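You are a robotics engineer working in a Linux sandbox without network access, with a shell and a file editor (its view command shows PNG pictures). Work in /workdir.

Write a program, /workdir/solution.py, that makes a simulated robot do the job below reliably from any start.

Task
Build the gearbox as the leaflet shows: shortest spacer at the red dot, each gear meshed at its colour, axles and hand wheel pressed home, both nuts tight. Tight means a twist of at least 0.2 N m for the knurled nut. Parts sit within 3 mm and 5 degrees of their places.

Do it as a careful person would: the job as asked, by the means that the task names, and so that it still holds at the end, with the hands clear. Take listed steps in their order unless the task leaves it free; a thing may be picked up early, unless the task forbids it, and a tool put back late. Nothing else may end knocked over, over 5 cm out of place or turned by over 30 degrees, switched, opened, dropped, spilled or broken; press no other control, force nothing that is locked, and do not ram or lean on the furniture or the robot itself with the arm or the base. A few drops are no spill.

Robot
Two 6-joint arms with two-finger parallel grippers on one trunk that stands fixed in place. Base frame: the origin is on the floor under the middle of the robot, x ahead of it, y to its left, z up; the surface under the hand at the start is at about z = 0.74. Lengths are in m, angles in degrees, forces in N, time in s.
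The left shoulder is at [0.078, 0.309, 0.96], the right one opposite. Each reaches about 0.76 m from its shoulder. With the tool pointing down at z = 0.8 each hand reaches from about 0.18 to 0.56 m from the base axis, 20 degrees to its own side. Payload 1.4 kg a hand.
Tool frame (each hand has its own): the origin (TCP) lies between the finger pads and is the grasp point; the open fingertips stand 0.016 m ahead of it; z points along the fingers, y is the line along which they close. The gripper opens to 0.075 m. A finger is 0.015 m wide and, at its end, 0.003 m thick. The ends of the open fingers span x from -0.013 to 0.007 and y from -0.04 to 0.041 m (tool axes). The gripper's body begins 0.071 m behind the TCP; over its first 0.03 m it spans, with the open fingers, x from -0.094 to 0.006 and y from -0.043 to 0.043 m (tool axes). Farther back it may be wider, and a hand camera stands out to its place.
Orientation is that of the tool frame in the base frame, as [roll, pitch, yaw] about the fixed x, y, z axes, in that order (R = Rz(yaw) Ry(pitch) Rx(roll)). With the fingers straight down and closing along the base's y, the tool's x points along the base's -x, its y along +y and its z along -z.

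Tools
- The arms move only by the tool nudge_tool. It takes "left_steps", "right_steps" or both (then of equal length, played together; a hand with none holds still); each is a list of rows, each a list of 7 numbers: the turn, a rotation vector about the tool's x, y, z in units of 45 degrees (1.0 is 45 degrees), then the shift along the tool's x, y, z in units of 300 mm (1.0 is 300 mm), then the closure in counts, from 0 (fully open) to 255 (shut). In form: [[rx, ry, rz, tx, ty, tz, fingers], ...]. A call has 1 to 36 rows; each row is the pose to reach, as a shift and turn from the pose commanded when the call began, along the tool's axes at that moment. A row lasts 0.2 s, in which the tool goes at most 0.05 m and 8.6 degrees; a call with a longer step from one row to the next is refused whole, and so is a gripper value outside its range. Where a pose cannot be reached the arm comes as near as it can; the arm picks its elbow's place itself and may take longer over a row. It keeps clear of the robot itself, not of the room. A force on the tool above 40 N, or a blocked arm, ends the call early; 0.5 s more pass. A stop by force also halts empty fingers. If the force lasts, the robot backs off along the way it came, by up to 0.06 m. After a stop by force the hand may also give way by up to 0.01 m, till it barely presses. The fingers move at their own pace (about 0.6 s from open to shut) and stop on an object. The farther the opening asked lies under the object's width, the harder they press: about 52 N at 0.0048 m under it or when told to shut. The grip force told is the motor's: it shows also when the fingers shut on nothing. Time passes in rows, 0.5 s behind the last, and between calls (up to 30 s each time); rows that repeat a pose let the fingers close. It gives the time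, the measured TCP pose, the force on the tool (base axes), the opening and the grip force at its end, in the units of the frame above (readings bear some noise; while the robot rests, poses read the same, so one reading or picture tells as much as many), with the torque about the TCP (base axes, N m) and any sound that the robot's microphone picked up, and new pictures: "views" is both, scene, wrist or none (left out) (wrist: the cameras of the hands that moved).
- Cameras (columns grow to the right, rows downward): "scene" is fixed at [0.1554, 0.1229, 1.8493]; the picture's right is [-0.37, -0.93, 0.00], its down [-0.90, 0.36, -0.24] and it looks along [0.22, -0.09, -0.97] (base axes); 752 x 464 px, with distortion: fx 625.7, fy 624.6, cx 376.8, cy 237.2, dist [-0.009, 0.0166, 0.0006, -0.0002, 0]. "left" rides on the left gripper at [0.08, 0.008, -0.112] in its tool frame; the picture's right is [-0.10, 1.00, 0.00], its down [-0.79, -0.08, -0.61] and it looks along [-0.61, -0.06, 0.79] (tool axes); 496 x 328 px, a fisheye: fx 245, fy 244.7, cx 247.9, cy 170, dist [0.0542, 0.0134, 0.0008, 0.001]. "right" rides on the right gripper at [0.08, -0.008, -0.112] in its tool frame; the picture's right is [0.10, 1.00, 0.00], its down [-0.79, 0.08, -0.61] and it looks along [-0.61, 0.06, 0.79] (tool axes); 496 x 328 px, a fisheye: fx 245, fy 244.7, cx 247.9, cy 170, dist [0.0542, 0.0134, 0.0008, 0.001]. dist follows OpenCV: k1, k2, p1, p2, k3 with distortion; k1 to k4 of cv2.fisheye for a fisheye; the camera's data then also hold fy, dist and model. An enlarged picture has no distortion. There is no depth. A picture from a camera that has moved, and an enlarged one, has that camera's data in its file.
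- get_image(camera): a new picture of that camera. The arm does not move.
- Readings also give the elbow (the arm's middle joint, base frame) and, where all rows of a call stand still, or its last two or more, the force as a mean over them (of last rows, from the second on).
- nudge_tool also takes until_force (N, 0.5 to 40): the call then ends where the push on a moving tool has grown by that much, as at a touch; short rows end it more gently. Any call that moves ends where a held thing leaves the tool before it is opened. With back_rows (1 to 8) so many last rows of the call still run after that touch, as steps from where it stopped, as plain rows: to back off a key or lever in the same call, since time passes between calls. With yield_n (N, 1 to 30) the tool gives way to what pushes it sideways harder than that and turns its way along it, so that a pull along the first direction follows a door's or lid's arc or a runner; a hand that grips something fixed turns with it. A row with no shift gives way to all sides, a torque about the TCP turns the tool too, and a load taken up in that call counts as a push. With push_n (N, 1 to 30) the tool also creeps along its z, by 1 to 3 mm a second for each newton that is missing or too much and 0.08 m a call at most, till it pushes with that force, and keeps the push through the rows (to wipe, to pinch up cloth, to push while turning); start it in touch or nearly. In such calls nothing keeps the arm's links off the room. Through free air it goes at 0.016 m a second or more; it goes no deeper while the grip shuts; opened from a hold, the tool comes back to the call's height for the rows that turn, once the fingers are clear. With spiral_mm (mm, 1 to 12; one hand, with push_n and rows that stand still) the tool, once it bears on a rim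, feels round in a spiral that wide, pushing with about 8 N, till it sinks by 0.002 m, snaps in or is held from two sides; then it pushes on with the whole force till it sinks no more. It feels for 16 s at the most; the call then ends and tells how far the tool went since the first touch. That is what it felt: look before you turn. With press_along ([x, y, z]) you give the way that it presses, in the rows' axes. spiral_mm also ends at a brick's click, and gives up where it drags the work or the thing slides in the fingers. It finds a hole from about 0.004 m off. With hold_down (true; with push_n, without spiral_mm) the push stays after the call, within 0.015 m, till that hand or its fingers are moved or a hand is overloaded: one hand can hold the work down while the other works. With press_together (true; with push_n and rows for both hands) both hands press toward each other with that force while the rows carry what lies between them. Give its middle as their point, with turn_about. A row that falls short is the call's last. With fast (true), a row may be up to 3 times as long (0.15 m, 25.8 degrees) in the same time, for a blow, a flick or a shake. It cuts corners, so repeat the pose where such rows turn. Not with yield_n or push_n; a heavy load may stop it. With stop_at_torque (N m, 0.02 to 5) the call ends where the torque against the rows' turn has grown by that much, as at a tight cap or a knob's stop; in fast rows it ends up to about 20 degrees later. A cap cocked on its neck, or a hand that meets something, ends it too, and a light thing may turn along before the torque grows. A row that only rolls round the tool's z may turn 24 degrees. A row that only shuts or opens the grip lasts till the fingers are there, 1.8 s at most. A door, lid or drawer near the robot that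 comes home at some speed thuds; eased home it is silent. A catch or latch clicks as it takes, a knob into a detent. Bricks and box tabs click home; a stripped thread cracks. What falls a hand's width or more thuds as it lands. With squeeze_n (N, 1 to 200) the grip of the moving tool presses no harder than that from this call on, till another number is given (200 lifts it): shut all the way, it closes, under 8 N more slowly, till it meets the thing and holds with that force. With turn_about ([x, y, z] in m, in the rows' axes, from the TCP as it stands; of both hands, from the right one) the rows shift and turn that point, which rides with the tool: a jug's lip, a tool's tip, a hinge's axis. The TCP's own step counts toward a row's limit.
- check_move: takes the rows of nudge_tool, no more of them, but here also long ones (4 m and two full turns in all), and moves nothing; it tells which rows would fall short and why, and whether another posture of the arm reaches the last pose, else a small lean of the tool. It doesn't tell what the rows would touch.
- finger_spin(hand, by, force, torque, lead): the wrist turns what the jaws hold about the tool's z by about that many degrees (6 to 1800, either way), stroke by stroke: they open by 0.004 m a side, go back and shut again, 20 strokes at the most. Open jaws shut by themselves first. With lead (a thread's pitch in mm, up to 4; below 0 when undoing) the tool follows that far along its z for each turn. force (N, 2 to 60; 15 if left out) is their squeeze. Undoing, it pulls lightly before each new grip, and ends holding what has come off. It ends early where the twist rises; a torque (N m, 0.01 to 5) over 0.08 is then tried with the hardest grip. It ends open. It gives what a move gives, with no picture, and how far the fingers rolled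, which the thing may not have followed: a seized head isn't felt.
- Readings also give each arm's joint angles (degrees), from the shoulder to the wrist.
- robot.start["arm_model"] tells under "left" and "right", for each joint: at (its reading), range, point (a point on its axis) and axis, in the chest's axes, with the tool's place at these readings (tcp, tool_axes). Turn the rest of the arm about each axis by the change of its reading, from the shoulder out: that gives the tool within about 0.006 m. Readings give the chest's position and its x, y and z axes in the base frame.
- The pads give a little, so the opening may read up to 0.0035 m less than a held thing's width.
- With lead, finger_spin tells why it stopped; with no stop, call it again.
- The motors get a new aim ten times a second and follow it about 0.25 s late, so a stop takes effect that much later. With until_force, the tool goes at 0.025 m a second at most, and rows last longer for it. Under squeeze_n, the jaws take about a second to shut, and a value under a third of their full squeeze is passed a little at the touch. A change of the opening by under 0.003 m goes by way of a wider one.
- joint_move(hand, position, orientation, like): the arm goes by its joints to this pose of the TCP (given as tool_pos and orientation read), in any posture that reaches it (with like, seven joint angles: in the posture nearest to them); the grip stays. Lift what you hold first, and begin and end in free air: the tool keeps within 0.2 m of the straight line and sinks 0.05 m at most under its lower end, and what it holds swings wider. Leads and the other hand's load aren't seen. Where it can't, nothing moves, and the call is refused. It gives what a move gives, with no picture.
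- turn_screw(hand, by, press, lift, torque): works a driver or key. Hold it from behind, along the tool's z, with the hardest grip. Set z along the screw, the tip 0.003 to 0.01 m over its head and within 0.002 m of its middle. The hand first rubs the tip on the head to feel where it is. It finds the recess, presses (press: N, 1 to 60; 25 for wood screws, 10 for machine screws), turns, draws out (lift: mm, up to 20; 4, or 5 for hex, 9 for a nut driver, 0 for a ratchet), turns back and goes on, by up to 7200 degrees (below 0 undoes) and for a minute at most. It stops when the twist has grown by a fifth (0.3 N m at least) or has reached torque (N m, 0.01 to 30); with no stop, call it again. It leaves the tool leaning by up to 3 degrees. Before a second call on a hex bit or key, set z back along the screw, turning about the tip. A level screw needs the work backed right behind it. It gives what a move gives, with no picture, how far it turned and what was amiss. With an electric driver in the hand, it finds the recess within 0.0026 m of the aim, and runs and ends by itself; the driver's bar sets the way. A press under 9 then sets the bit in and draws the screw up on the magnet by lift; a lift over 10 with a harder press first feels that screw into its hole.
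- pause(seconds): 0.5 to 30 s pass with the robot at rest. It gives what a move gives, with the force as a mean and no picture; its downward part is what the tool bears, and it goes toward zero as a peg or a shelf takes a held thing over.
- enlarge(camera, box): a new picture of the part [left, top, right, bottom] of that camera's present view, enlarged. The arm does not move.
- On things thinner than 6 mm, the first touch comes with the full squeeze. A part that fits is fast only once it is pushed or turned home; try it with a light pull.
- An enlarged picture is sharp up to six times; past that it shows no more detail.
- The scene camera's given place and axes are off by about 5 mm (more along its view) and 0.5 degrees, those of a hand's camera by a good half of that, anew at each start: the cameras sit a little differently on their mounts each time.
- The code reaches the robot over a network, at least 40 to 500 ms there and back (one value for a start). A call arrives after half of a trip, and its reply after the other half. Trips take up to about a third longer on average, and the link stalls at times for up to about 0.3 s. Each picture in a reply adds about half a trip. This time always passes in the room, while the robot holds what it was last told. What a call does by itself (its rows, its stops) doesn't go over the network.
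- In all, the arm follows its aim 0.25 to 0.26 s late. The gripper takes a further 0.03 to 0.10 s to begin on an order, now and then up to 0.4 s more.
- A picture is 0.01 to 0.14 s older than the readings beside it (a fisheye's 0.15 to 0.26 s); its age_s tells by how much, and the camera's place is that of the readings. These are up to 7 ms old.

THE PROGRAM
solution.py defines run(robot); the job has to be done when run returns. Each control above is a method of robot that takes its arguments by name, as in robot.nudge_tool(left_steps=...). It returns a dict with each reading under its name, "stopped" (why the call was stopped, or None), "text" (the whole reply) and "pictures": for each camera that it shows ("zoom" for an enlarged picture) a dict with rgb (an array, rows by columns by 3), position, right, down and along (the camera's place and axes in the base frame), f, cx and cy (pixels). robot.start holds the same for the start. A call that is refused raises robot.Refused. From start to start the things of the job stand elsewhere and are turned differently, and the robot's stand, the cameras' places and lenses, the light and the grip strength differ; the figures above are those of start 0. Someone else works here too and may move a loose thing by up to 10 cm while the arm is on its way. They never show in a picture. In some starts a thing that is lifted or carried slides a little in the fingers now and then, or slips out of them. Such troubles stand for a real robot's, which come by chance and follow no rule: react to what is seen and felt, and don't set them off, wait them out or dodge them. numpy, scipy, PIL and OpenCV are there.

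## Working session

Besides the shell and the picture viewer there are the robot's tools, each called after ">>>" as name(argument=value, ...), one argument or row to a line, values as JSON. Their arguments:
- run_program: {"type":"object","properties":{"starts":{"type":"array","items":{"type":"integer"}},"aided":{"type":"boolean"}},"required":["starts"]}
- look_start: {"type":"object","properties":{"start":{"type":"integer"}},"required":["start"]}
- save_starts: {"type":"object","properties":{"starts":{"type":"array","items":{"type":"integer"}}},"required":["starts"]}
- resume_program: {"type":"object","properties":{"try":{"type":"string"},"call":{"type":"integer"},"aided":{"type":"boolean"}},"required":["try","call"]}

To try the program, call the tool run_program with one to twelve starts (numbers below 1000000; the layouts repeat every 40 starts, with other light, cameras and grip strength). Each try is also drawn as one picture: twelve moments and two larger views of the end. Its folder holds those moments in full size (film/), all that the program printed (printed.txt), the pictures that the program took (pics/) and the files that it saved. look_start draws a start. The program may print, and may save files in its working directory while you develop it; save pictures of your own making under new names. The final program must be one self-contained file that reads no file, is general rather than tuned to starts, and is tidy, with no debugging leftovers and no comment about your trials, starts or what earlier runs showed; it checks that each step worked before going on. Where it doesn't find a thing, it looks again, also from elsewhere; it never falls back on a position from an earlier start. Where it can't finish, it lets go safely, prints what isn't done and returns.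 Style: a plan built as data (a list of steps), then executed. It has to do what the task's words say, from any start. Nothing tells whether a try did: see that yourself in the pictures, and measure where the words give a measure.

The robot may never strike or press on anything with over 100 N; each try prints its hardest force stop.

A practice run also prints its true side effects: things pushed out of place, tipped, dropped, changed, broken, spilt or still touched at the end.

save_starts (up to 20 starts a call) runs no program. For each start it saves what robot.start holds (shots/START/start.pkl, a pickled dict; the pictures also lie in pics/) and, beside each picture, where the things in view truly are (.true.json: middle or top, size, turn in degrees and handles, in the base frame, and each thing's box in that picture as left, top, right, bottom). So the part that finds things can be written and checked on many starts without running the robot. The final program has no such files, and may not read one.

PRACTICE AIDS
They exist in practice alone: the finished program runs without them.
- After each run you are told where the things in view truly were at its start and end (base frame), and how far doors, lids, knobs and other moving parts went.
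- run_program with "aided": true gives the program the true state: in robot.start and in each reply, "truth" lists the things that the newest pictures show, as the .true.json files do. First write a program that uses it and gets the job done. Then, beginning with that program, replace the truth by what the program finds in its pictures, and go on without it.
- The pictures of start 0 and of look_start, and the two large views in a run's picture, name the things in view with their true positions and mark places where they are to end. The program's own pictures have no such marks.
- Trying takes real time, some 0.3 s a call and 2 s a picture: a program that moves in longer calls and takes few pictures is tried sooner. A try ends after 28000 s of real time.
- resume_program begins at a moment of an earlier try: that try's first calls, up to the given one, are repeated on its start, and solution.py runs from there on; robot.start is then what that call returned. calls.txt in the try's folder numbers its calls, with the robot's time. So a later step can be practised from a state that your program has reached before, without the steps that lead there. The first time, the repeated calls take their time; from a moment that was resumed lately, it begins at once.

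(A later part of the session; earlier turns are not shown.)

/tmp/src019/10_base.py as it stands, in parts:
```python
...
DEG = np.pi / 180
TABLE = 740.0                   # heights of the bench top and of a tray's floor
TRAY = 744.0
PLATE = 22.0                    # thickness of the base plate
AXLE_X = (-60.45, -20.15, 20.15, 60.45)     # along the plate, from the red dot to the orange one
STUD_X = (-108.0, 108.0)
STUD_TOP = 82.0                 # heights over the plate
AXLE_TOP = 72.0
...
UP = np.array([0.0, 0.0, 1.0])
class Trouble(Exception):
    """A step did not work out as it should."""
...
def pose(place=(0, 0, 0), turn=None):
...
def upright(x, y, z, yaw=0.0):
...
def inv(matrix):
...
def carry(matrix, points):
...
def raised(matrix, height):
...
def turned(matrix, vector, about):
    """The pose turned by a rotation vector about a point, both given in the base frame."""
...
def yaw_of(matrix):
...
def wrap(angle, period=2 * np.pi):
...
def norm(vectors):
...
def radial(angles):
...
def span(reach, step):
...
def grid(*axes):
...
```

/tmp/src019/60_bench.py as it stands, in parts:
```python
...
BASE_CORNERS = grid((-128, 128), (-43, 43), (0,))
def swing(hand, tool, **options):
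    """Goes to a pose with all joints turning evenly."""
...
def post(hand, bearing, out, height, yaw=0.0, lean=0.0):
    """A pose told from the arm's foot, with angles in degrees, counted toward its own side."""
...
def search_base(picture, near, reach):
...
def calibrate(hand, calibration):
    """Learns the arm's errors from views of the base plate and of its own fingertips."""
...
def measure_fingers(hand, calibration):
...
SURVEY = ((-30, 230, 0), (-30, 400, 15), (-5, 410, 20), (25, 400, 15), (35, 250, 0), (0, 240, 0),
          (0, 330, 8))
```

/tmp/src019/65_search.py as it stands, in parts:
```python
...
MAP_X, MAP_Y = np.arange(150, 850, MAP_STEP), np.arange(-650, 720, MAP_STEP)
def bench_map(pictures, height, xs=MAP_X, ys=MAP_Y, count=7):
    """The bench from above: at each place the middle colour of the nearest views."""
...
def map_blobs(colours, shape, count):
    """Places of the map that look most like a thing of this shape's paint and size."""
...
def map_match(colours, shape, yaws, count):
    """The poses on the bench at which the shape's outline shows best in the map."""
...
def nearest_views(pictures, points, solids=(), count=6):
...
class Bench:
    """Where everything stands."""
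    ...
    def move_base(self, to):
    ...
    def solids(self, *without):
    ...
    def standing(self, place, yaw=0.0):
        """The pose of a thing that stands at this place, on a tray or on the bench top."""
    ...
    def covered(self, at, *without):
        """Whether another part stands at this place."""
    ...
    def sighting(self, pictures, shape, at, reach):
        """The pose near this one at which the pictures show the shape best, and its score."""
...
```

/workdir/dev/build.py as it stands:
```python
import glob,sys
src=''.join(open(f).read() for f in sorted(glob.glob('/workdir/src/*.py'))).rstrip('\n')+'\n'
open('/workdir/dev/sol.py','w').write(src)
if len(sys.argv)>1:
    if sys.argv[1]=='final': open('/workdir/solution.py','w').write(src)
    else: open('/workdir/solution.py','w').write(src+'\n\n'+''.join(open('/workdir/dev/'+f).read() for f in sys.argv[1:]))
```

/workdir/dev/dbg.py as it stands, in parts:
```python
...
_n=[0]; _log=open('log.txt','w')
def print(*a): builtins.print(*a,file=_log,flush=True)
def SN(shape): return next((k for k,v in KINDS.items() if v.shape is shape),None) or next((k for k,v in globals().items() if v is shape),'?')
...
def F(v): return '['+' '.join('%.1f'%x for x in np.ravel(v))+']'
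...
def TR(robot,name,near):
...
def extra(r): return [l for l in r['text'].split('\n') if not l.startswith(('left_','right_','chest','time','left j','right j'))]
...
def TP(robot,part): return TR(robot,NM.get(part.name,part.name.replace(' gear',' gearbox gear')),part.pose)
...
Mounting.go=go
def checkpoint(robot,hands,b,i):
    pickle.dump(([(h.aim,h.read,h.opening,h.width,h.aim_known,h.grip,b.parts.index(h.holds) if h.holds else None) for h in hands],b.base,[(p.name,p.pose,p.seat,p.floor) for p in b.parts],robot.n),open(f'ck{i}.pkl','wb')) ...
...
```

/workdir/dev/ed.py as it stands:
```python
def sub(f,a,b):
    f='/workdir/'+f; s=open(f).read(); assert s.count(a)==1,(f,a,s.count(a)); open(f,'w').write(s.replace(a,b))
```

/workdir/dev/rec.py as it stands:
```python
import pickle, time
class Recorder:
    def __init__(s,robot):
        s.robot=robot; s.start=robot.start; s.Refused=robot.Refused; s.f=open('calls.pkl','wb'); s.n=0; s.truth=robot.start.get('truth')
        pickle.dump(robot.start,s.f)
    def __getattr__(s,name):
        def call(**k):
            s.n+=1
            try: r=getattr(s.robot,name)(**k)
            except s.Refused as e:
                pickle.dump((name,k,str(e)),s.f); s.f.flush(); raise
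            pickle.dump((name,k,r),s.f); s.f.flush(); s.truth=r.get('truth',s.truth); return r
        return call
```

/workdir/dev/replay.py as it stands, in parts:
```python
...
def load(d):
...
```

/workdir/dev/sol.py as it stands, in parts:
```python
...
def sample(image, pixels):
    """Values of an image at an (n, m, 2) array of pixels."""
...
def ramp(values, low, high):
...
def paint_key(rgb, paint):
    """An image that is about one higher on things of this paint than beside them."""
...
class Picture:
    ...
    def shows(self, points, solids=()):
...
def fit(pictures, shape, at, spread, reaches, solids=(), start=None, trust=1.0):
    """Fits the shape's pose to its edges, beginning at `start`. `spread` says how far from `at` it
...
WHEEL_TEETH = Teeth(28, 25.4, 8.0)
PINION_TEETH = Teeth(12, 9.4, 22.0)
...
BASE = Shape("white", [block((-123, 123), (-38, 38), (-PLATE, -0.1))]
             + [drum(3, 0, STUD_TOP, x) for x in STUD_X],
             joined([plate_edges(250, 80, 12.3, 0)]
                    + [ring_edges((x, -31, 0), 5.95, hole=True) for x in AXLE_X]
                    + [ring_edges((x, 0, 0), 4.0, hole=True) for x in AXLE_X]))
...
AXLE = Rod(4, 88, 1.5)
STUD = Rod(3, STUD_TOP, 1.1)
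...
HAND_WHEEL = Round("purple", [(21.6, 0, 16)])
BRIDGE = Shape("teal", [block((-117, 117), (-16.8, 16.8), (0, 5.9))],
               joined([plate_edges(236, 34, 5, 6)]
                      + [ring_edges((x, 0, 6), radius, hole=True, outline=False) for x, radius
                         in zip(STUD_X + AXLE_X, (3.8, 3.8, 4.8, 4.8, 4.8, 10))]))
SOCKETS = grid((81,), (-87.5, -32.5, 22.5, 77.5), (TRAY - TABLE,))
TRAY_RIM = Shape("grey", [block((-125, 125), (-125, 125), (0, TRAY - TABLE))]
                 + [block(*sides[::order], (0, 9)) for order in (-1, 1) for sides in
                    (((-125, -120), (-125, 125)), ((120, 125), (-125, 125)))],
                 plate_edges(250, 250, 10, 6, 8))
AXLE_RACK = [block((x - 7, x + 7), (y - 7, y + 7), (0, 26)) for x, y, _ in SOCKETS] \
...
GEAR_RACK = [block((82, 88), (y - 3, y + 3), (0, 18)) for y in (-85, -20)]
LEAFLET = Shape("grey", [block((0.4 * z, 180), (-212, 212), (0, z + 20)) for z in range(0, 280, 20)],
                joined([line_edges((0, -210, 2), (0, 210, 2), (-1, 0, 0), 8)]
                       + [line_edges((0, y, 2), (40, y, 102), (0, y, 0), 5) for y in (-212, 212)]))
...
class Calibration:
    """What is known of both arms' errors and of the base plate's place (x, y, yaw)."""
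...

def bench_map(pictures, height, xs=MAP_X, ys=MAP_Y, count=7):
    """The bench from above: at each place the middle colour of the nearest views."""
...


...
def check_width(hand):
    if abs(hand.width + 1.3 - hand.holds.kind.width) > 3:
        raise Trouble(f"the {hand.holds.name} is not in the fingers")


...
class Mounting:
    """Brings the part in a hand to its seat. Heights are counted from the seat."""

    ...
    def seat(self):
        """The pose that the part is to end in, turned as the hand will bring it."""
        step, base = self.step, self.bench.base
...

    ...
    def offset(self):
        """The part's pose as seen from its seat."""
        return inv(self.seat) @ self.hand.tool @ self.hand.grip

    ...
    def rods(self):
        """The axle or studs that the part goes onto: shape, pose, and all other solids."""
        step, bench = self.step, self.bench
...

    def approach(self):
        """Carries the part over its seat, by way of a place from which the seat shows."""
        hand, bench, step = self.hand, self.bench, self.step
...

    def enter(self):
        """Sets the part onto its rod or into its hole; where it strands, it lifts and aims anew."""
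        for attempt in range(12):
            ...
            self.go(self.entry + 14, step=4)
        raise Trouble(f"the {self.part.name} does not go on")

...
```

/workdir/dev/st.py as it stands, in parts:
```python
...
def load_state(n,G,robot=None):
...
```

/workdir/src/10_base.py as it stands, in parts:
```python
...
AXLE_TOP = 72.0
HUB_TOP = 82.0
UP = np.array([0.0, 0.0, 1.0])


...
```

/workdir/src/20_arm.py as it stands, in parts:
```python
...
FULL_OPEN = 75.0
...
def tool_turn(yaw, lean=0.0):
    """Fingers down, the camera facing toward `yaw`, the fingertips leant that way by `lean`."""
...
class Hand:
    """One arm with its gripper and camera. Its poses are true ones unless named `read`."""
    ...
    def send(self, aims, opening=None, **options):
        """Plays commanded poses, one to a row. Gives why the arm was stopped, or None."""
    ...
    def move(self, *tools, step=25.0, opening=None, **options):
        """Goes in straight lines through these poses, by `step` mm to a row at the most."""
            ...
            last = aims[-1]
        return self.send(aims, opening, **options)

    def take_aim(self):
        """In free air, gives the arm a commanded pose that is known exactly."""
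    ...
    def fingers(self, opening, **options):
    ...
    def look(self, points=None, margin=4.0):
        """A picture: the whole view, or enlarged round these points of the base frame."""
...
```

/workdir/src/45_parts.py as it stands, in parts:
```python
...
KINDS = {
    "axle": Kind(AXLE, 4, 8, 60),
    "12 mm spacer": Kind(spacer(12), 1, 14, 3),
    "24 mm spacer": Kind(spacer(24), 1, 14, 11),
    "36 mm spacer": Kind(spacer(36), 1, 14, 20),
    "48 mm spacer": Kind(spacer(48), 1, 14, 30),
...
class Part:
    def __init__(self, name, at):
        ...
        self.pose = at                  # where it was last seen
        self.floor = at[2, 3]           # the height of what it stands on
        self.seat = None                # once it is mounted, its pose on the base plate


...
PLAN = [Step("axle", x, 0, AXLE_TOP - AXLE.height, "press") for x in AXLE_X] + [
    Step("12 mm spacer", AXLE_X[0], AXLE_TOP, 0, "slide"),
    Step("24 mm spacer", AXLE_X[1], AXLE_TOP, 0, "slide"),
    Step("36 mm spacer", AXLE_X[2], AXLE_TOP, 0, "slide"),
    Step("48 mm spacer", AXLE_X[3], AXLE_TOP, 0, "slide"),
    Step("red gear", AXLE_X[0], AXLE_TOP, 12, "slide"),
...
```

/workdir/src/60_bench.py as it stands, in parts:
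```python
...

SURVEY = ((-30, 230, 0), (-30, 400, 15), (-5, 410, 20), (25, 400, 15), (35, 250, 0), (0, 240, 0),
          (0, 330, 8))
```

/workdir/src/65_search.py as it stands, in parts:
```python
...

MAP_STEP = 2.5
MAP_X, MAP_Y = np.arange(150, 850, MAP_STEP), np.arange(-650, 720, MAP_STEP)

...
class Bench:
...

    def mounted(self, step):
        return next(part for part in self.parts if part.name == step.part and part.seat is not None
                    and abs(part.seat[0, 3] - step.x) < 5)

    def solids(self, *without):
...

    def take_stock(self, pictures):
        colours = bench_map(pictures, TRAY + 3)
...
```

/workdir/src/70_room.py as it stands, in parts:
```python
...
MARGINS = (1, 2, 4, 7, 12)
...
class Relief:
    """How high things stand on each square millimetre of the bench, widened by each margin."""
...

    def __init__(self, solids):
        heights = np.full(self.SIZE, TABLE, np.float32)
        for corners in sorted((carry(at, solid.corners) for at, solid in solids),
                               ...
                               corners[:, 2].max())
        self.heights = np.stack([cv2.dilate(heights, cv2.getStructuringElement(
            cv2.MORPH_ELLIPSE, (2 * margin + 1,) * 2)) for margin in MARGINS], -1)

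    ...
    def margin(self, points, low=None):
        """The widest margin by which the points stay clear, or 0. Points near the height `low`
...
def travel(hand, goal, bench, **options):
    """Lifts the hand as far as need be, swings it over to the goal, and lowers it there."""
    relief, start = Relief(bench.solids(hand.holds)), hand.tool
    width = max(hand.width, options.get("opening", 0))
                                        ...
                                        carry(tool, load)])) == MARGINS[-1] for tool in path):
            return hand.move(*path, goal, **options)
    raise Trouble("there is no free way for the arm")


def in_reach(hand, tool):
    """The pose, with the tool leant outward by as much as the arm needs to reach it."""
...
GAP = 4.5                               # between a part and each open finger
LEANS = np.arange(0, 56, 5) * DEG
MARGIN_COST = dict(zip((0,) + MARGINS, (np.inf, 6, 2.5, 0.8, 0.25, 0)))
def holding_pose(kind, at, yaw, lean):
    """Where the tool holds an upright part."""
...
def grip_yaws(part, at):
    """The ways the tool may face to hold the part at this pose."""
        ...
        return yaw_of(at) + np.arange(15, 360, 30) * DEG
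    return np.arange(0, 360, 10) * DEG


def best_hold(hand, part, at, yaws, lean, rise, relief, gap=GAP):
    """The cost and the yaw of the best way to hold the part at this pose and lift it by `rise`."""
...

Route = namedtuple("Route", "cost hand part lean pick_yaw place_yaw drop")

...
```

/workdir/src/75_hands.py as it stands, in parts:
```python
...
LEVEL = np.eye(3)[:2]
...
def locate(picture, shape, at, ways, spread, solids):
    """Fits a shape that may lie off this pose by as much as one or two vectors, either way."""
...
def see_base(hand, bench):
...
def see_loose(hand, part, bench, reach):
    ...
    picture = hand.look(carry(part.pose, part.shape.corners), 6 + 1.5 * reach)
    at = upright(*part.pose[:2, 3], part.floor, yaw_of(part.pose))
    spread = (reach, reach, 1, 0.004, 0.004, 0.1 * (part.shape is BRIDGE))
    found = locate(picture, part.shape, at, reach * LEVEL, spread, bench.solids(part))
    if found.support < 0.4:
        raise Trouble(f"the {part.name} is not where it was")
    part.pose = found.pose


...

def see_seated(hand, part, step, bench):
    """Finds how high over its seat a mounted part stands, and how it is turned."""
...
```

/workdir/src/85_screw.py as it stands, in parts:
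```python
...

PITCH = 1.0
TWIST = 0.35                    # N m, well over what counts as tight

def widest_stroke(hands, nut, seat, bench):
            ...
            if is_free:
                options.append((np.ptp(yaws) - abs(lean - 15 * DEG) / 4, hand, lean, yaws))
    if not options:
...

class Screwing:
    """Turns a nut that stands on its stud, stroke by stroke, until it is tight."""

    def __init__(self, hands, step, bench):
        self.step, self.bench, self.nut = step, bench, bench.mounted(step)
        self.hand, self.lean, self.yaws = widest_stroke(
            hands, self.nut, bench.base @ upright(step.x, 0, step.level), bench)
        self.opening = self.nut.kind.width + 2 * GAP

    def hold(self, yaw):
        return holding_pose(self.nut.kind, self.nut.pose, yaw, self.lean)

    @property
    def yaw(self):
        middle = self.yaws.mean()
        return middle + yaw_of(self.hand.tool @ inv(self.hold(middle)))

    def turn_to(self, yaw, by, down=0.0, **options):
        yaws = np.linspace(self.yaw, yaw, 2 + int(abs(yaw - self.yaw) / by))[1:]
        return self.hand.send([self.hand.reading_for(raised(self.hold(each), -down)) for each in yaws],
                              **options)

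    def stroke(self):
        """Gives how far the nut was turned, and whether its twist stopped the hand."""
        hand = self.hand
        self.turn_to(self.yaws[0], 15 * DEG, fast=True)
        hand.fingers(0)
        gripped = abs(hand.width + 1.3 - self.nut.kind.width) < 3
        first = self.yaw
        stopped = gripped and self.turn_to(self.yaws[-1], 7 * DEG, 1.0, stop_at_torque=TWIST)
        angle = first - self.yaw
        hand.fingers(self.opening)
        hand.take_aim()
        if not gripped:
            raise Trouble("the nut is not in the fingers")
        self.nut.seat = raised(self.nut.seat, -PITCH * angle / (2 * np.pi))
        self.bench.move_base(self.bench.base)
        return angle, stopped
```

```bash
cd /workdir && df -h . | tail -1; du -sh runs; cat dev/replay.py; python3 - <<'E'
import sys; sys.path.insert(0,'dev')
from ed import sub
sub('src/20_arm.py','''        return self.send(aims, opening, **options)

    def take_aim''','''        return self.send(aims + aims[-1:] * (step > 5), opening, **options)

    def take_aim''')
sub('src/70_room.py','''    def __init__(self, solids):
        heights = np.full(self.SIZE, TABLE, np.float32)''','''    def __init__(self, solids, least=TABLE):
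        heights = np.zeros(self.SIZE, np.float32)''')
sub('src/70_room.py','''np.stack([cv2.dilate(heights, cv2''','''np.stack([cv2.dilate(np.maximum(heights, least), cv2''')
sub('src/70_room.py','''    """Lifts the hand as far as need be, swings it over to the goal, and lowers it there."""
    relief, start = Relief(bench.solids(hand.holds)), hand.tool''','''    """Lifts the hand over all that is loose, swings it over to the goal, and lowers it there."""
    relief, start = Relief(bench.solids(hand.holds), TABLE + PLATE + STUD_TOP), hand.tool''')
sub('src/70_room.py','''            return hand.move(*path, goal, **options)
''','''            if hand.move(*path, goal, **options):
                raise Trouble("the arm met something on its way")
            return hand.take_aim()
''')
s=open('src/70_room.py').read(); i=s.index('Route = namedtuple')
open('src/70_room.py','w').write(s[:i]+'''# How a part is carried: the tool's lean and its yaws at both ends, how far over its end place the
# part is let go, and how much higher than usual it is held.
Route = namedtuple("Route", "cost hand part lean pick_yaw place_yaw drop high")
NO_ROUTE = Route(np.inf, *[None] * 7)


def cheapest(routes):
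    return min(routes, key=lambda route: route.cost, default=NO_ROUTE)


def pick_routes(hands, part, at, relief, highs=(0,)):
    """The ways to take up the part at this pose."""
    liked, yaws = 20 * DEG * (part.shape is AXLE), grip_yaws(part, at)
    for hand, lean, high, some in itertools.product(hands, LEANS, highs,
                                                    yaws[:, None] if part.shape is BRIDGE else [yaws]):
        cost, yaw = best_hold(hand, part, raised(at, high), some, lean, 30, relief)
        if cost < np.inf:
            yield Route(cost + abs(lean - liked) / (25 * DEG) + (high > 0), hand, part, lean, yaw,
                        None, 0, high)


def place_route(route, at, rise, relief, drops=(0,)):
    """The route, completed by the best way to lower its part to this pose from `rise` over it."""
    part, yaws, routes = route.part, ALL_YAWS, []
    if part.shape is BRIDGE:
        yaws = [yaw_of(at) + np.pi * round((route.pick_yaw - yaw_of(part.rest)) / np.pi)]
    for drop in drops:
        cost, yaw = best_hold(route.hand, part, raised(at, drop + route.high), yaws, route.lean,
                              rise - drop, relief, 2.5)
        routes.append(route._replace(cost=route.cost + cost + drop / 12, place_yaw=yaw, drop=drop))
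    return cheapest(routes)


def mount_route(route, step, bench, relief):
    return place_route(route, bench.base @ upright(step.x, 0, step.level), step.entry + 10 - step.level,
                       relief, (0, 8, 16, 24) if "spacer" in step.part else (0,))


def plan_route(hands, part, step, bench):
    """The cost and the route of the best way to the part's seat. Where no one grip serves well at
    both ends, the route leads to a free spot of the bench first, which is given as well."""
    relief = Relief(bench.solids(part))

    def onward(at):
        return cheapest(mount_route(route, step, bench, relief)
                        for route in pick_routes(hands, part, at, relief))
    direct = onward(part.pose)
    plans = [(direct.cost, direct, None)]
    if direct.cost > DETOUR + 2 and part.shape not in (AXLE, BRIDGE):
        top = part.shape.height - part.kind.tips - 5
        picks = sorted(pick_routes(hands, part, part.pose, relief, (0, top)), key=lambda r: r.cost)[:4]
        for spot in bench.free_spots(part)[:12]:
            first = cheapest(place_route(route, spot, 30, relief) for route in picks)
            if first.cost < np.inf and len(plans) < 4:
                plans.append((first.cost + DETOUR + onward(spot).cost, first, spot))
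    return min(plans, key=lambda plan: plan[0])


''')
sub('src/70_room.py','LEANS = np.arange(0, 56, 5) * DEG','''LEANS = np.arange(0, 66, 5) * DEG
ALL_YAWS = np.arange(0, 360, 10) * DEG
DETOUR = 3.0                            # the cost of setting a part down on its way''')
sub('src/70_room.py','    return np.arange(0, 360, 10) * DEG','    return ALL_YAWS')
sub('src/45_parts.py','''        self.floor = at[2, 3]           # the height of what it stands on
''','''        self.rest = at                  # where it last stood loose
''')
sub('src/75_hands.py','''    at = upright(*part.pose[:2, 3], part.floor, yaw_of(part.pose))
    spread = (reach, reach, 1, 0.004, 0.004, 0.1 * (part.shape is BRIDGE))
    found = locate(picture, part.shape, at, reach * LEVEL, spread, bench.solids(part))
''','''    spread = (reach, reach, 1, 0.004, 0.004, 0.1 * (part.shape is BRIDGE))
    fits = [locate(picture, part.shape, upright(*part.pose[:2, 3], part.rest[2, 3], yaw), reach * LEVEL,
                   spread, bench.solids(part))
            for yaw in yaw_of(part.pose) + np.pi * np.arange(1 + (part.shape is BRIDGE))]
    found = max(fits, key=lambda found: found.support)
''')
s=open('src/75_hands.py').read(); i=s.index('def see_seated')
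open('src/75_hands.py','w').write(s[:i]+'''def see_seated(hand, step, bench):
    """Finds how high over its seat a mounted part stands, and how it is turned."""
    part = bench.mounted(step)
    top = part.shape.corners[::3] * (0.6, 0.6, 0) + (part.shape.height + 1) * UP
    for turn in np.array([0, 30, -60]) * DEG:
        near = in_reach(hand, raised(turned(hand.tool, turn * UP, hand.tool[:3, 3]), 25 * (turn > 0)))
        if turn and hand.room(near) <= 0:
            continue
        hand.move(viewpoint(hand, near, carry(part.pose, top), bench))
        see_base(hand, bench)
        picture = hand.look(carry(part.pose, part.shape.corners), 20)
        found = locate(picture, part.shape, part.pose, [14 * UP], (0.4, 0.4, 9, 0.01, 0.01, 0),
                       bench.solids(part))
        if found.support > 0.4:
            seat = inv(bench.base) @ found.pose
            bench.seat(part, upright(step.x, 0, seat[2, 3], yaw_of(seat)))
            return seat[2, 3] - step.level
    raise Trouble(f"the {part.name} is not to be seen at its seat")


''')
s=open('src/65_search.py').read(); i=s.index('    def take_stock')
open('src/65_search.py','w').write(s[:i]+'''    def free_spots(self, part):
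        """Poses on the bare bench top, clear of everything; those near the base plate first."""
        relief, spots = Relief(self.solids(part)), []
        room = MAP_STEP * cv2.distanceTransform(self.bare.astype(np.uint8), cv2.DIST_L2, 3)
        for i, j in 12 * np.argwhere(room[::12, ::12] > part.shape.radius + 22):
            spot = upright(MAP_X[i], MAP_Y[j], TABLE)
            ring = carry(spot, (part.shape.radius + 10) * radial(np.arange(12) / 2) + 13 * UP)
            if relief.margin(ring) == MARGINS[-1]:
                spots.append(spot)
        handy = 0.7 * self.base[:3, 3] + 0.3 * part.pose[:3, 3] - (80, 0, 0)
        return sorted(spots, key=lambda spot: norm(spot[:3, 3] - handy))

    def find_fixtures(self, pictures, colours):
        self.bare = cv2.medianBlur(paint_key(colours, "wood").astype(np.float32), 5) > 0.5
        self.trays = [fit(sorted(pictures, key=lambda p: norm(p.eye - at[:3, 3]))[:10], TRAY_RIM, at,
                          (9, 9, 0, 0, 0, 0.1), (6, 4, 3)).pose
                      for at, _ in map_match(colours, TRAY_RIM, span(20, 2) * DEG, 2)]
        (leaflet, _), = map_match(colours, LEAFLET, span(30, 2) * DEG, 1)
        self.fixtures = [(leaflet, solid) for solid in LEAFLET.solids]
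        self.trays.sort(key=lambda at: -at[1, 3])
        for tray, rack in zip(self.trays, (AXLE_RACK, GEAR_RACK)):
            self.fixtures += [(tray, solid) for solid in TRAY_RIM.solids + rack]

    def guesses(self, pictures, colours, shape, count):
        if shape is AXLE:
            return [pose(place) for place in carry(self.trays[0], SOCKETS)]
        if shape is BRIDGE:
            return [raised(at, 16) for at, _ in map_match(bench_map(pictures, TABLE + 22), shape,
                                                          span(90, 2) * DEG, 1)]
        return [self.standing(place) for place in map_blobs(colours, shape, 3 * count + 4)]

    def take_stock(self, pictures, held):
        """Finds all parts anew that are neither mounted nor held."""
        colours = bench_map(pictures, TRAY + 3)
        self.find_fixtures(pictures, colours)
        self.parts = [part for part in self.parts if part.seat is not None or part in held]
        for paint, least in LEAST_SCORE.items():
            names = [name for name, kind in KINDS.items() if kind.shape.paint == paint
                     for _ in range(kind.count - sum(part.name == name for part in self.parts))]
            if not names:
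                continue
            found = [{name: self.sighting(pictures, KINDS[name].shape, at, 15) for name in set(names)}
                     for at in self.guesses(pictures, colours, KINDS[names[0]].shape, len(names))]
            distinct, taken = [], []
            for options in sorted(found, key=lambda options: -max(score for _, score in options.values())):
                at, _ = max(options.values(), key=lambda option: option[1])
                if all(norm(at[:2, 3] - other[:2, 3]) > 13 for other in taken) and not self.covered(at):
                    taken.append(at)
                    distinct.append(options)
            scores = np.reshape([options[name][1] for options in distinct for name in names], (-1, len(names)))
            for i, j in zip(*linear_sum_assignment(scores, maximize=True)):
                if scores[i, j] > least:
                    self.parts.append(Part(names[j], distinct[i][names[j]][0]))


''')
sub('src/65_search.py','''MAP_STEP = 2.5
''','''LEAST_SCORE = {"purple": 0.3, "yellow": 0.35, "orange": 0.35, "green": 0.35, "blue": 0.35,
               "red": 0.35, "teal": 0.3, "brass": 0.4, "black": 0.6, "steel": 0.22}
MAP_STEP = 2.5
''')
sub('src/65_search.py','''    def mounted(self, step):
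        return next(part for part in self.parts if part.name == step.part and part.seat is not None
                    and abs(part.seat[0, 3] - step.x) < 5)
''','''    def seat(self, part, seat):
        part.seat, part.pose = seat, self.base @ seat

    def mounted(self, step):
        return next((part for part in self.parts if part.name == step.part and part.seat is not None
                     and abs(part.seat[0, 3] - step.x) < 5), None)
''')
s=open('src/60_bench.py').read(); i=s.index('SURVEY = ')
open('src/60_bench.py','w').write(s[:i]+'''SURVEY = ((-30, 230, 0), (-30, 400, 15), (-5, 410, 20), (25, 400, 15), (35, 250, 0), (0, 240, 0),
          (0, 330, 8))


def survey(hand, aside=0):
    """Pictures of the bench from high up. The camera is turned `aside` by so many degrees."""
    for bearing, out, lean in SURVEY:
        swing(hand, post(hand, bearing - aside / 3, out, 970, aside, lean))
        yield hand.look()
    swing(hand, home(hand))


''')
E
cat > src/80_mount.py <<'E'
# ---------------------------------------------------------------- picking and mounting

def grips(hand, part):
    """Whether the shut fingers stand as far apart as this part keeps them; their pads give a little."""
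    return abs(hand.width + 1.5 - part.kind.width) < 3


def check_hold(hand):
    if not grips(hand, hand.holds):
        raise Trouble(f"the {hand.holds.name} is not in the fingers")


def take(route, bench):
    hand, part = route.hand, route.part
    hand.fingers(0)
    hand.holds, hand.grip = part, inv(hand.tool) @ part.pose
    hand.grip[1, 3] = 0
    check_hold(hand)


def hold(route, at, yaw):
    """Where the tool holds the route's part at this pose, facing as nearly as may be toward `yaw`."""
    yaws = grip_yaws(route.part, at)
    return holding_pose(route.part.kind, raised(at, route.high), yaws[np.abs(wrap(yaws - yaw)).argmin()],
                        route.lean)


def pick(route, bench):
    hand, part, kind = route.hand, route.part, route.part.kind

    def tool(height=0.0):
        return raised(hold(route, part.pose, route.pick_yaw), height)

    over = part.shape.height - kind.tips - route.high
    travel(hand, tool(over + 20), bench, opening=kind.width + 20)
    see_loose(hand, part, bench, 14)
    hand.move(tool(over + 5), tool(), step=4, opening=kind.width + 2 * GAP)
    for allowed in (2.2, 2.2, 2.5, 3, 3.5):
        see_loose(hand, part, bench, 4)
        miss = tool()[:3, 3] - hand.tool[:3, 3]
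        if norm(miss) < allowed:
            break
        hand.send([pose(0.7 * miss) @ hand.aim])
    else:
        raise Trouble(f"the fingers do not get round the {part.name}")
    part.rest = upright(*part.pose[:2, 3], part.rest[2, 3], yaw_of(part.pose))
    take(route, bench)
    hand.move(tool(30), step=5)
    check_hold(hand)


def set_down(route, at, yaw, bench):
    """Stands the part in the hand on the bench or on a tray."""
    hand, part, kind = route.hand, route.part, route.part.kind

    def tool(height):
        turn = yaw_of(tool_turn(yaw, route.lean) @ hand.grip[:3, :3])
        return upright(*at[:2, 3], at[2, 3] + height, turn) @ inv(hand.grip)

    travel(hand, tool(30), bench)
    check_hold(hand)
    see_grip(hand, bench)
    hand.move(tool(-2), step=2)
    part.pose = part.rest = tool(0) @ hand.grip
    hand.fingers(kind.width + 2 * GAP)
    hand.holds = None
    hand.move(tool(part.shape.height - kind.tips + 8), step=4)


class Mounting:
    """Brings the part in a hand to its seat. Heights are counted from the seat."""

    ERRORS = grid(span(4, 0.5), span(4, 0.5), (0,))     # by which the seat may lie off where it is seen

    def __init__(self, route, step, bench):
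        self.route, self.step, self.bench = route, step, bench
        self.hand, self.part = route.hand, route.part
        self.entry = step.entry - step.level
        self.bores = grid(STUD_X if self.part.shape is BRIDGE else (0,), (0,), (0,))
        self.lag = np.zeros(3)          # how far a sinking tool stays beside its commanded place
        self.twist_lag = 0.0
        self.sway = np.zeros(3)         # how far the rod's top stands off its place
        self.odds = np.exp(-norm(self.ERRORS) ** 2 / 3.5)
        self.aside = np.zeros(3)        # the error that is being allowed for
        self.turn = 0.0                 # the same for the teeth of a gear

    @property
    def seat(self):
        """The pose that the part is to end in, turned as the hand will bring it."""
        step, base = self.step, self.bench.base
        yaw = yaw_of(tool_turn(self.route.place_yaw, self.route.lean) @ self.hand.grip[:3, :3]) - yaw_of(base)
        if self.part.shape is BRIDGE:
            yaw = 0
        elif step.action == "mesh":
            driver = self.bench.mounted(PLAN[PLAN.index(step) - 1])
            meshed = self.turn - (PINION_TEETH.count * yaw_of(driver.seat) + np.pi) / WHEEL_TEETH.count
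            yaw += wrap(meshed - yaw, 2 * np.pi / WHEEL_TEETH.count)
        return pose(self.sway) @ base @ upright(step.x, 0, step.level, yaw)

    @property
    def offset(self):
        """The part's pose as seen from its seat."""
        return inv(self.seat) @ self.hand.tool @ self.hand.grip

    @property
    def height(self):
        return carry(self.offset, self.bores)[:, 2].max()

    @property
    def astray(self):
        return norm((carry(self.offset, self.bores) - self.bores)[:, :2]).max() > 4

    def tool_at(self, height):
        return self.seat @ pose(self.aside - self.lag) @ upright(0, 0, height, -self.twist_lag) \
            @ inv(self.hand.grip)

    def go(self, height, step=2.0):
        self.hand.move(self.tool_at(height), step=step)
        check_hold(self.hand)

    def rods(self):
        """The axle or studs that the part goes onto: shape, pose, and all other solids."""
        step, bench = self.step, self.bench
        if step.entry == AXLE_TOP:
            axle = bench.mounted(PLAN[AXLE_X.index(step.x)])
            yield AXLE, bench.base @ upright(step.x, 0, AXLE_TOP - AXLE.height), bench.solids(axle)
        for x in set(STUD_X) & set(self.bores[:, 0] + step.x):
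            yield STUD, bench.base @ upright(x, 0, 0), bench.solids(*BASE.solids)

    def approach(self):
        """Carries the part over its seat, by way of a place from which the seat shows."""
        hand, bench, step = self.hand, self.bench, self.step
        height = (STUD_TOP + 14 if step.entry else 14) - step.level
        marks = np.vstack([bore + 6 * radial(np.arange(6)) for bore in self.bores])
        marks = carry(bench.base, marks + (step.x, 0, step.entry + 1))
        if step.entry:
            travel(hand, viewpoint(hand, self.tool_at(height), marks, bench), bench)
        elif norm(self.offset[:2, 3]) > 10:
            travel(hand, in_reach(hand, self.tool_at(height + STUD_TOP)), bench)
            see_base(hand, bench)
            self.go(height, step=15)
        check_hold(hand)
        see_grip(hand, bench)
        see_base(hand, bench)
        sways = [sway for sway in (see_rod_top(hand, *rod) for rod in self.rods()) if sway is not None]
        self.sway = np.mean(sways or np.zeros((1, 3)), 0)
        self.go(height, step=8)

    def enter(self):
        """Sets the part onto its rod or into its hole; where it strands, it lifts and aims anew."""
        depth = 2.4 if self.part.shape is HAND_WHEEL else 3.3
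        nearness = np.exp(-norm(self.ERRORS[:, None] - self.ERRORS) ** 2 / 2.5)
        for attempt in range(15):
            if attempt % 3 == 0:
                self.approach()
            self.go(self.entry + 4)
            self.lag += 0.5 * (self.offset[:3, 3] - self.aside) * (1, 1, 0)
            self.twist_lag += 0.5 * yaw_of(self.offset)
            self.go(self.entry - 7)
            if self.height < self.entry - depth and not self.astray:
                return
            self.odds *= 0.2 + ramp(norm((self.ERRORS - self.offset[:3, 3])[:, :2]), 0.8, 2.2)
            self.go(self.entry + 14, step=4)
            self.aside = self.ERRORS[(nearness @ self.odds).argmax()]
        raise Trouble(f"the {self.part.name} does not go on")

    def sink(self, to):
        """Lowers the part along its rod. Where it catches, it is lifted, turned a little, and tried again."""
        for _ in range(16):
            goal = max(self.height - 16, to - 1)
            self.go(goal, step=3)
            if self.height < to + 4.5:
                return
            if self.height > goal + 5:
                self.go(min(self.height + 6, self.entry - 1), step=3)
                self.turn += 2 * np.pi / WHEEL_TEETH.count * 0.38
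                self.go(self.height)
        raise Trouble(f"the {self.part.name} does not go down")

    def press(self):
        """Presses ever harder until the part snaps in, and once more to bring it right home."""
        hand = self.hand
        hand.heard = []
        for beyond in range(8, 39, 3):
            home = any("snap" in sound for sound in hand.heard)
            self.go(-beyond)
            if home or hand.force[2] > 30:
                break

    def let_go(self):
        hand, part, step = self.hand, self.part, self.step
        height = self.height + 1.5 * (step.action == "press")
        self.go(height, step=5)
        away = self.tool_at(max(STUD_TOP - step.level, height + part.shape.height) - part.kind.tips + 12)
        seat = inv(self.bench.base) @ pose(-self.sway) @ self.seat
        self.bench.seat(part, raised(seat, THREAD * (step.action == "screw")))
        hand.fingers(part.kind.width + 5)
        hand.holds = None
        hand.move(away, step=8)

    def finish(self):
        if self.step.action == "press":
            self.press()
        elif self.step.action != "screw":
            self.sink(self.route.drop)
        self.let_go()


E
python3 - <<'E'
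import sys; sys.path.insert(0,'/workdir/dev')
from ed import sub
sub('src/10_base.py','HUB_TOP = 82.0\n','HUB_TOP = 82.0\nTHREAD = 6.4                    # how far a nut has to be screwed down, at one mm a turn\n')
s=open('/workdir/src/85_screw.py').read(); i=s.index('class Screwing')
s=s[:i].replace('PITCH = 1.0\n','').replace('abs(lean - 15 * DEG) / 4','abs(lean - 15 * DEG)')+'''class Screwing:
    """Turns a nut that stands on its stud, stroke by stroke, until it is tight."""

    def __init__(self, hands, step, bench):
        self.step, self.bench, self.nut = step, bench, bench.mounted(step)
        self.hand, self.lean, self.yaws = widest_stroke(
            hands, self.nut, bench.base @ upright(step.x, 0, step.level), bench)
        self.middle = self.yaws.mean()
        self.opening = self.nut.kind.width + 14

    def hold(self, yaw, height=0.0):
        return holding_pose(self.nut.kind, raised(self.nut.pose, height), yaw, self.lean)

    @property
    def yaw(self):
        return self.middle + yaw_of(self.hand.tool @ inv(self.hold(self.middle)))

    def turn_to(self, yaw, height=0.0, **options):
        yaws = np.linspace(self.yaw, yaw, 2 + int(abs(yaw - self.yaw) / (6.5 * DEG)))[1:]
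        return self.hand.move(*(self.hold(each, height) for each in yaws), **options)

    def stroke(self):
        """Gives how far the nut was turned, and whether its twist stopped the hand."""
        hand, nut = self.hand, self.nut
        self.turn_to(self.yaws[0])
        hand.fingers(0)
        gripped, first = grips(hand, nut), self.yaw
        stopped = gripped and self.turn_to(self.yaws[-1], -1, stop_at_torque=TWIST)
        angle = first - self.yaw
        hand.fingers(self.opening)
        hand.take_aim()
        if not gripped:
            raise Trouble("the nut is not in the fingers")
        self.bench.seat(nut, raised(nut.seat, max(-angle / (2 * np.pi), self.step.level - nut.seat[2, 3])))
        return angle, bool(stopped) and "torque" in stopped

    def run(self):
        hand, bench = self.hand, self.bench
        travel(hand, self.hold(self.middle, 22), bench, opening=self.opening)
        see_base(hand, bench)
        hand.move(self.hold(self.middle, 18), self.hold(self.middle), step=4)
        total, stops = 0.0, 0
        for number in range(1, 100):
            angle, stopped = self.stroke()
            total, stops = total + angle, (stops + 1) * stopped
            tight = stops > 1 and angle < 20 * DEG
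            if tight or total > 2 * np.pi * (THREAD + 2):
                break
            if number % 5 == 0:
                self.turn_to(self.middle)
                see_base(hand, bench)
        self.turn_to(self.middle)
        hand.move(self.hold(self.middle, 26), step=8)
        if not tight:
            raise Trouble("the nut does not come tight")


'''
open('/workdir/src/85_screw.py','w').write(s)
E
cat > src/90_job.py <<'E'
# ---------------------------------------------------------------- the job

class Job:
    def __init__(self, robot):
        self.hands = [Hand(robot, "left"), Hand(robot, "right")]
        self.hand = None                # the hand that is out over the bench
        self.route = None               # how the part in it was taken
        self.bench = None
        self.looks = 0

    def get_ready(self):
        """Calibrates both arms and finds everything on the bench."""
        calibration, pictures = Calibration(self.hands), []
        for hand in self.hands:
            swing(hand, home(hand))
        for hand in self.hands:
            pictures += calibrate(hand, calibration)
            measured = 0
            for picture in survey(hand):
                pictures.append(picture)
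                measured += measured < 2 and measure_fingers(hand, calibration)
        for picture in pictures:
            picture.place()
        self.bench = Bench(calibration.base)
        self.bench.take_stock(pictures, ())

    def use(self, hand):
        """Sends the hand that is out back home, unless it is the one that is wanted."""
        if self.hand not in (None, hand):
            travel(self.hand, home(self.hand), self.bench)
        self.hand = hand

    def look_again(self):
        """Surveys the whole bench anew, each time from other places."""
        self.use(None)
        self.looks += 1
        aside = (0, -25, 20)[self.looks % 3]
        pictures = [picture for hand in self.hands for picture in survey(hand, aside)]
        near = self.bench.base[:2, 3]
        for picture in nearest_views(pictures, carry(self.bench.base, BASE_CORNERS)):
            found = search_base(picture, near, 130)
            if found:
                self.bench.move_base(upright(*found.pose[:2, 3], TABLE + PLATE, yaw_of(found.pose)))
                break
        self.bench.take_stock(pictures, [hand.holds for hand in self.hands])

    def fetch(self, step):
        """Gets a part for this step into a hand that can bring it to its seat."""
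        bench = self.bench
        for _ in range(3):
            plans = [plan_route(self.hands, part, step, bench) for part in bench.parts
                     if part.name == step.part and part.seat is None]
            if not plans:
                raise Trouble(f"no {step.part} is to be seen")
            cost, route, spot = min(plans, key=lambda plan: plan[0])
            if cost == np.inf:
                break
            self.use(route.hand)
            self.route = route
            pick(route, bench)
            if spot is None:
                return
            set_down(route, spot, route.place_yaw, bench)
        raise Trouble(f"no hand can bring the {step.part} to its seat")

    def mount(self, step):
        if not any(hand.holds for hand in self.hands):
            self.fetch(step)
        route, bench = self.route, self.bench
        self.use(route.hand)
        route = mount_route(route, step, bench, Relief(bench.solids(route.part)))
        if route.cost == np.inf:
            self.put_back()
            raise Trouble(f"the {step.part} cannot be brought to its seat as it is held")
        mounting = Mounting(route, step, bench)
        mounting.enter()
        mounting.finish()

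    def put_back(self):
        self.use(self.route.hand)
        set_down(self.route, self.route.part.rest, self.route.pick_yaw, self.bench)

    def reseat(self, step):
        """Takes hold of a mounted part that stands too high, and brings it down."""
        bench, part = self.bench, self.bench.mounted(step)
        route = cheapest(pick_routes(self.hands, part, part.pose, Relief(bench.solids(part))))
        if route.cost == np.inf:
            raise Trouble(f"no hand gets at the {part.name}")
        self.use(route.hand)
        self.route = route = route._replace(place_yaw=route.pick_yaw)
        travel(route.hand, raised(hold(route, part.pose, route.pick_yaw), 30), bench,
               opening=part.kind.width + 2 * GAP)
        see_base(route.hand, bench)
        route.hand.move(hold(route, part.pose, route.pick_yaw), step=4)
        take(route, bench)
        Mounting(route, step, bench).finish()

    def attempt(self, step):
        bench = self.bench
        if not bench.mounted(step):
            self.mount(step)
        if step.action == "screw":
            screwing = Screwing(self.hands, step, bench)
            self.use(screwing.hand)
            screwing.run()
        for _ in range(3):
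            if self.hand is None:
                self.use(self.route.hand)
                place = carry(bench.base, (step.x, 0, STUD_TOP + 35))
                travel(self.hand, in_reach(self.hand, pose(place, tool_turn(self.hand.bearing(place), 15 * DEG))),
                       bench, opening=FULL_OPEN)
            if see_seated(self.hand, step, bench) < 2.8:
                part = bench.mounted(step)
                return bench.seat(part, upright(step.x, 0, step.level, yaw_of(part.seat)))
            if step.action == "screw":
                break
            self.reseat(step)
        raise Trouble(f"the {step.part} stands too high")

    def free_hand(self):
        """After a mishap: opens fingers that have lost their part, and lifts the hand."""
        hand = self.hand
        if hand and hand.holds and not grips(hand, hand.holds):
            hand.holds = None
            hand.fingers(hand.width + 2 * GAP)

    def carry_out(self, step):
        for left in range(4, -1, -1):
            try:
                return self.attempt(step)
            except Trouble as trouble:
                self.free_hand()
                if not left:
                    raise
                print(f"Looking again, since {trouble}.")
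                self.look_again()

    def leave(self):
        """Puts back what is still held, and takes the hands clear."""
        try:
            if any(hand.holds for hand in self.hands):
                self.put_back()
            self.use(None)
        except Trouble as trouble:
            print(f"The hands are not clear, since {trouble}.")


def run(robot):
    job, left = Job(robot), list(PLAN)
    try:
        job.get_ready()
        while left:
            job.carry_out(left[0])
            left.pop(0)
    except (Trouble, robot.Refused) as trouble:
        print(f"Stopped, since {trouble}. Not done:", ", ".join(step.part for step in left))
    else:
        print("The gearbox is built.")
    job.leave()
E
python3 dev/build.py; cat > /tmp/q.py <<'E'
import sys; sys.path.insert(0,'/workdir/dev')
from replay import load
st,C=load('024_start0')
print({r['stopped'] for n,k,r in C})
E
python3 /tmp/q.py
```

```text
/dev/vda        252G  3.2G   79G   4% /
1.5G	runs
import pickle, numpy as np
np.set_printoptions(precision=2,suppress=True,linewidth=200)
def load(d):
    f=open(f'/workdir/runs/{d}/calls.pkl','rb'); st=pickle.load(f); C=[]
    while True:
        try: C.append(pickle.load(f))
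        except Exception: break
    return st,C
class End(BaseException): pass
class Replay:
    class Refused(Exception): pass
    def __init__(s,d): s.start,s.C=load(d); s.n=0; s.truth=s.start.get('truth')
    def __getattr__(s,name):
        def call(**k):
            if s.n>=len(s.C): raise End('end')
            n,kk,r=s.C[s.n]
            if n!=name: raise End(f'diverged at {s.n}: {name} vs {n}')
            s.n+=1
            if isinstance(r,str): raise s.Refused(r)
            s.truth=r.get('truth',s.truth)
            return r
        return call
{None, 'stopped in row 17 (left hand): the torque grew by the amount asked; the commanded pose is now the measured one', 'stopped in row 3 (left hand): the torque grew by the amount asked; the commanded pose is now the measured one'}
```

```bash
cd /workdir && python3 - <<'E'
import sys; sys.path.insert(0,'dev')
from ed import sub
sub('src/65_search.py','''            return [raised(at, 16) for at, _ in map_match(bench_map(pictures, TABLE + 22), shape,
                                                          span(90, 2) * DEG, 1)]
''','''            colours = bench_map(pictures, TABLE + 22)
            (at, _), = map_match(colours, shape, span(90, 2) * DEG, 1)
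            hole = grid(AXLE_X[3] + span(8, 2), span(8, 2), (0,))
            return [min((at @ upright(0, 0, 16, flip) for flip in (0, np.pi)), key=lambda at: sample(
                paint_key(colours, shape.paint), map_pixels(carry(at, hole))[None]).mean())]
''')
sub('src/65_search.py','''def bench_map(''','''def map_pixels(points):
    return (points[:, 1::-1] - (MAP_Y[0], MAP_X[0])) / MAP_STEP


def bench_map(''')
s=open('dev/dbg.py').read(); i=s.index('def checkpoint')
s=s[:i].replace("def print(*a): builtins.print(*a,file=_log,flush=True)","def print(*a): builtins.print(*a,file=_log,flush=True)")+'''
def _consts():
    G=globals(); d={k:v for k,v in G.items() if isinstance(v,(type,Shape)) and not k.startswith('_')}
    for k,v in KINDS.items(): d['K'+k]=v; d['S'+k]=v.shape
    return d
def checkpoint(job,robot,i):
    ids={id(v):k for k,v in _consts().items()}; ids[id(robot)]='robot'
    class P(pickle.Pickler):
        def persistent_id(s,o): return ids.get(id(o))
    with open(f'ck{i}.pkl','wb') as f: P(f).dump((job,robot.n))
def restore(d,i,robot):
    C=_consts(); C['robot']=robot
    class U(pickle.Unpickler):
        def persistent_load(s,k): return C[k]
    job,robot.n=U(open(f'/workdir/runs/{d}/ck{i}.pkl','rb')).load(); return job
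_tt=Screwing.turn_to
def tt(s,*a,**k):
    r=_tt(s,*a,**k); h=s.hand
    if 'stop_at_torque' in k: print(f'  c{h.robot.n} stroke {h.name} %.0f yaw %.0f'%(s.lean/DEG,(s.yaw-s.middle)/DEG),'w %.1f'%h.width,'off',F(h.tool[:3,3]-s.hold(s.yaw)[:3,3]),'F',F(h.force),'M',h.reply[h.name+'_moment'][2],*[e[:50] for e in extra(h.reply)])
    return r
Screwing.turn_to=tt
_pick=pick
def pick(r,b):
    print(f' c{r.hand.robot.n} pick',r.part.name,F(r.part.pose[:2,3]),r.hand.name,'cost %.1f lean %.0f yaws %.0f %.0f drop %d high %d'%(r.cost,r.lean/DEG,r.pick_yaw/DEG,r.place_yaw/DEG,r.drop,r.high)); _pick(r,b); print('  width %.1f'%r.hand.width)
_carry_out=Job.carry_out
def carry_out(job,step):
    robot=job.hands[0].robot; i=PLAN.index(step); checkpoint(job,robot,i)
    print(f'== step {i} call {robot.n} t {max(h.reply["time"] for h in job.hands)} real {time.time()-_t0:.0f}',step.part)
    _carry_out(job,step); print(' RESULT',TP(robot,job.bench.mounted(step)),'base',TR(robot,'base',job.bench.base))
Job.carry_out=carry_out; _t0=time.time()
'''
open('dev/dbg.py','w').write(s)
E
cat > dev/x_full.py <<'E'
_run=run
def run(robot):
    robot=Recorder(robot)
    try: _run(robot)
    except Exception: print(traceback.format_exc())
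    robot.get_image(camera='scene'); print('END',robot.n,round(time.time()-_t0))
E
cat > dev/t_plan.py <<'E'
import sys,time; sys.path.insert(0,'/workdir/dev')
from sol import *
import sol, st as S
for n in map(int,sys.argv[1:]):
    hands,cal,pics,truth=S.load_state(n,vars(sol)); t=time.time()
    b=Bench(cal.base); b.take_stock(pics,()); b2=Bench(cal.base); b2.take_stock(pics[9:16]+pics[25:],())
    out=[f'{n}: {len(b.parts)} {len(b2.parts)}',str([(p.name,round(d)) for p in b.parts for d in [min([norm(p.pose[:3,3]-q.pose[:3,3]) for q in b2.parts if q.name==p.name]+[999])] if d>4]),str([round(yaw_of(p.pose)/DEG) for p in b.parts+b2.parts if p.name=='bridge'])]
    for step in PLAN:
      for k in range(2):
        ps=[p for p in b.parts if p.name==step.part and p.seat is None]
        c,r,spot=min((plan_route(hands,p,step,b) for p in ps),key=lambda r:r[0])
        nm=step.part[:2]
        if c==np.inf: p=ps[0]; out.append(f'{nm}:NONE{p.pose[:2,3].round()}')
        else:
            p=r.part
            if c>4.5 or k: out.append(f'{nm}:{r.hand.name[0]}{r.lean/DEG:.0f}/{c:.0f}'+(f'd{r.drop}' if r.drop else '')+(f'h{r.high}' if r.high else '')+str(p.pose[:2,3].round()))
        if spot is None: break
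        p.pose=p.rest=spot
      b.seat(p,upright(step.x,0,step.level))
    print(' '.join(out),'%.0fs'%(time.time()-t))
E
python3 dev/build.py rec.py dbg.py x_full.py; (python3 dev/t_plan.py 0 1 2 3 4 > /tmp/o1 2>&1 & python3 dev/t_plan.py 5 6 7 9 10 > /tmp/o2 2>&1; wait; cat /tmp/o1 /tmp/o2)
```

```text
0: 18 18 [] [-92, -92] 59s
1: 18 18 [] [-90, -90] 62s
2: 18 18 [] [-94, -94] 12:l15/9[433. 311.] 64s
3: 18 18 [] [-86, -86] 48s
4: 18 18 [] [-86, -86] 54s
5: 18 18 [] [-90, -90] 12:l15/6[520. 342.] pi:r50/9[ 710. -279.] pi:l35/4[510.  40.] nu:r45/8h5.0[596. -52.] nu:l35/2[480.  70.] 82s
6: 18 18 [] [-92, -92] 53s
7: 18 18 [('blue gear', 5), ('axle', 7)] [-90, -90] 12:l0/6d8[484. 356.] nu:NONE[724. -91.] 66s
9: 18 18 [] [-90, -90] 53s
10: 18 18 [] [-90, -90] 56s
```

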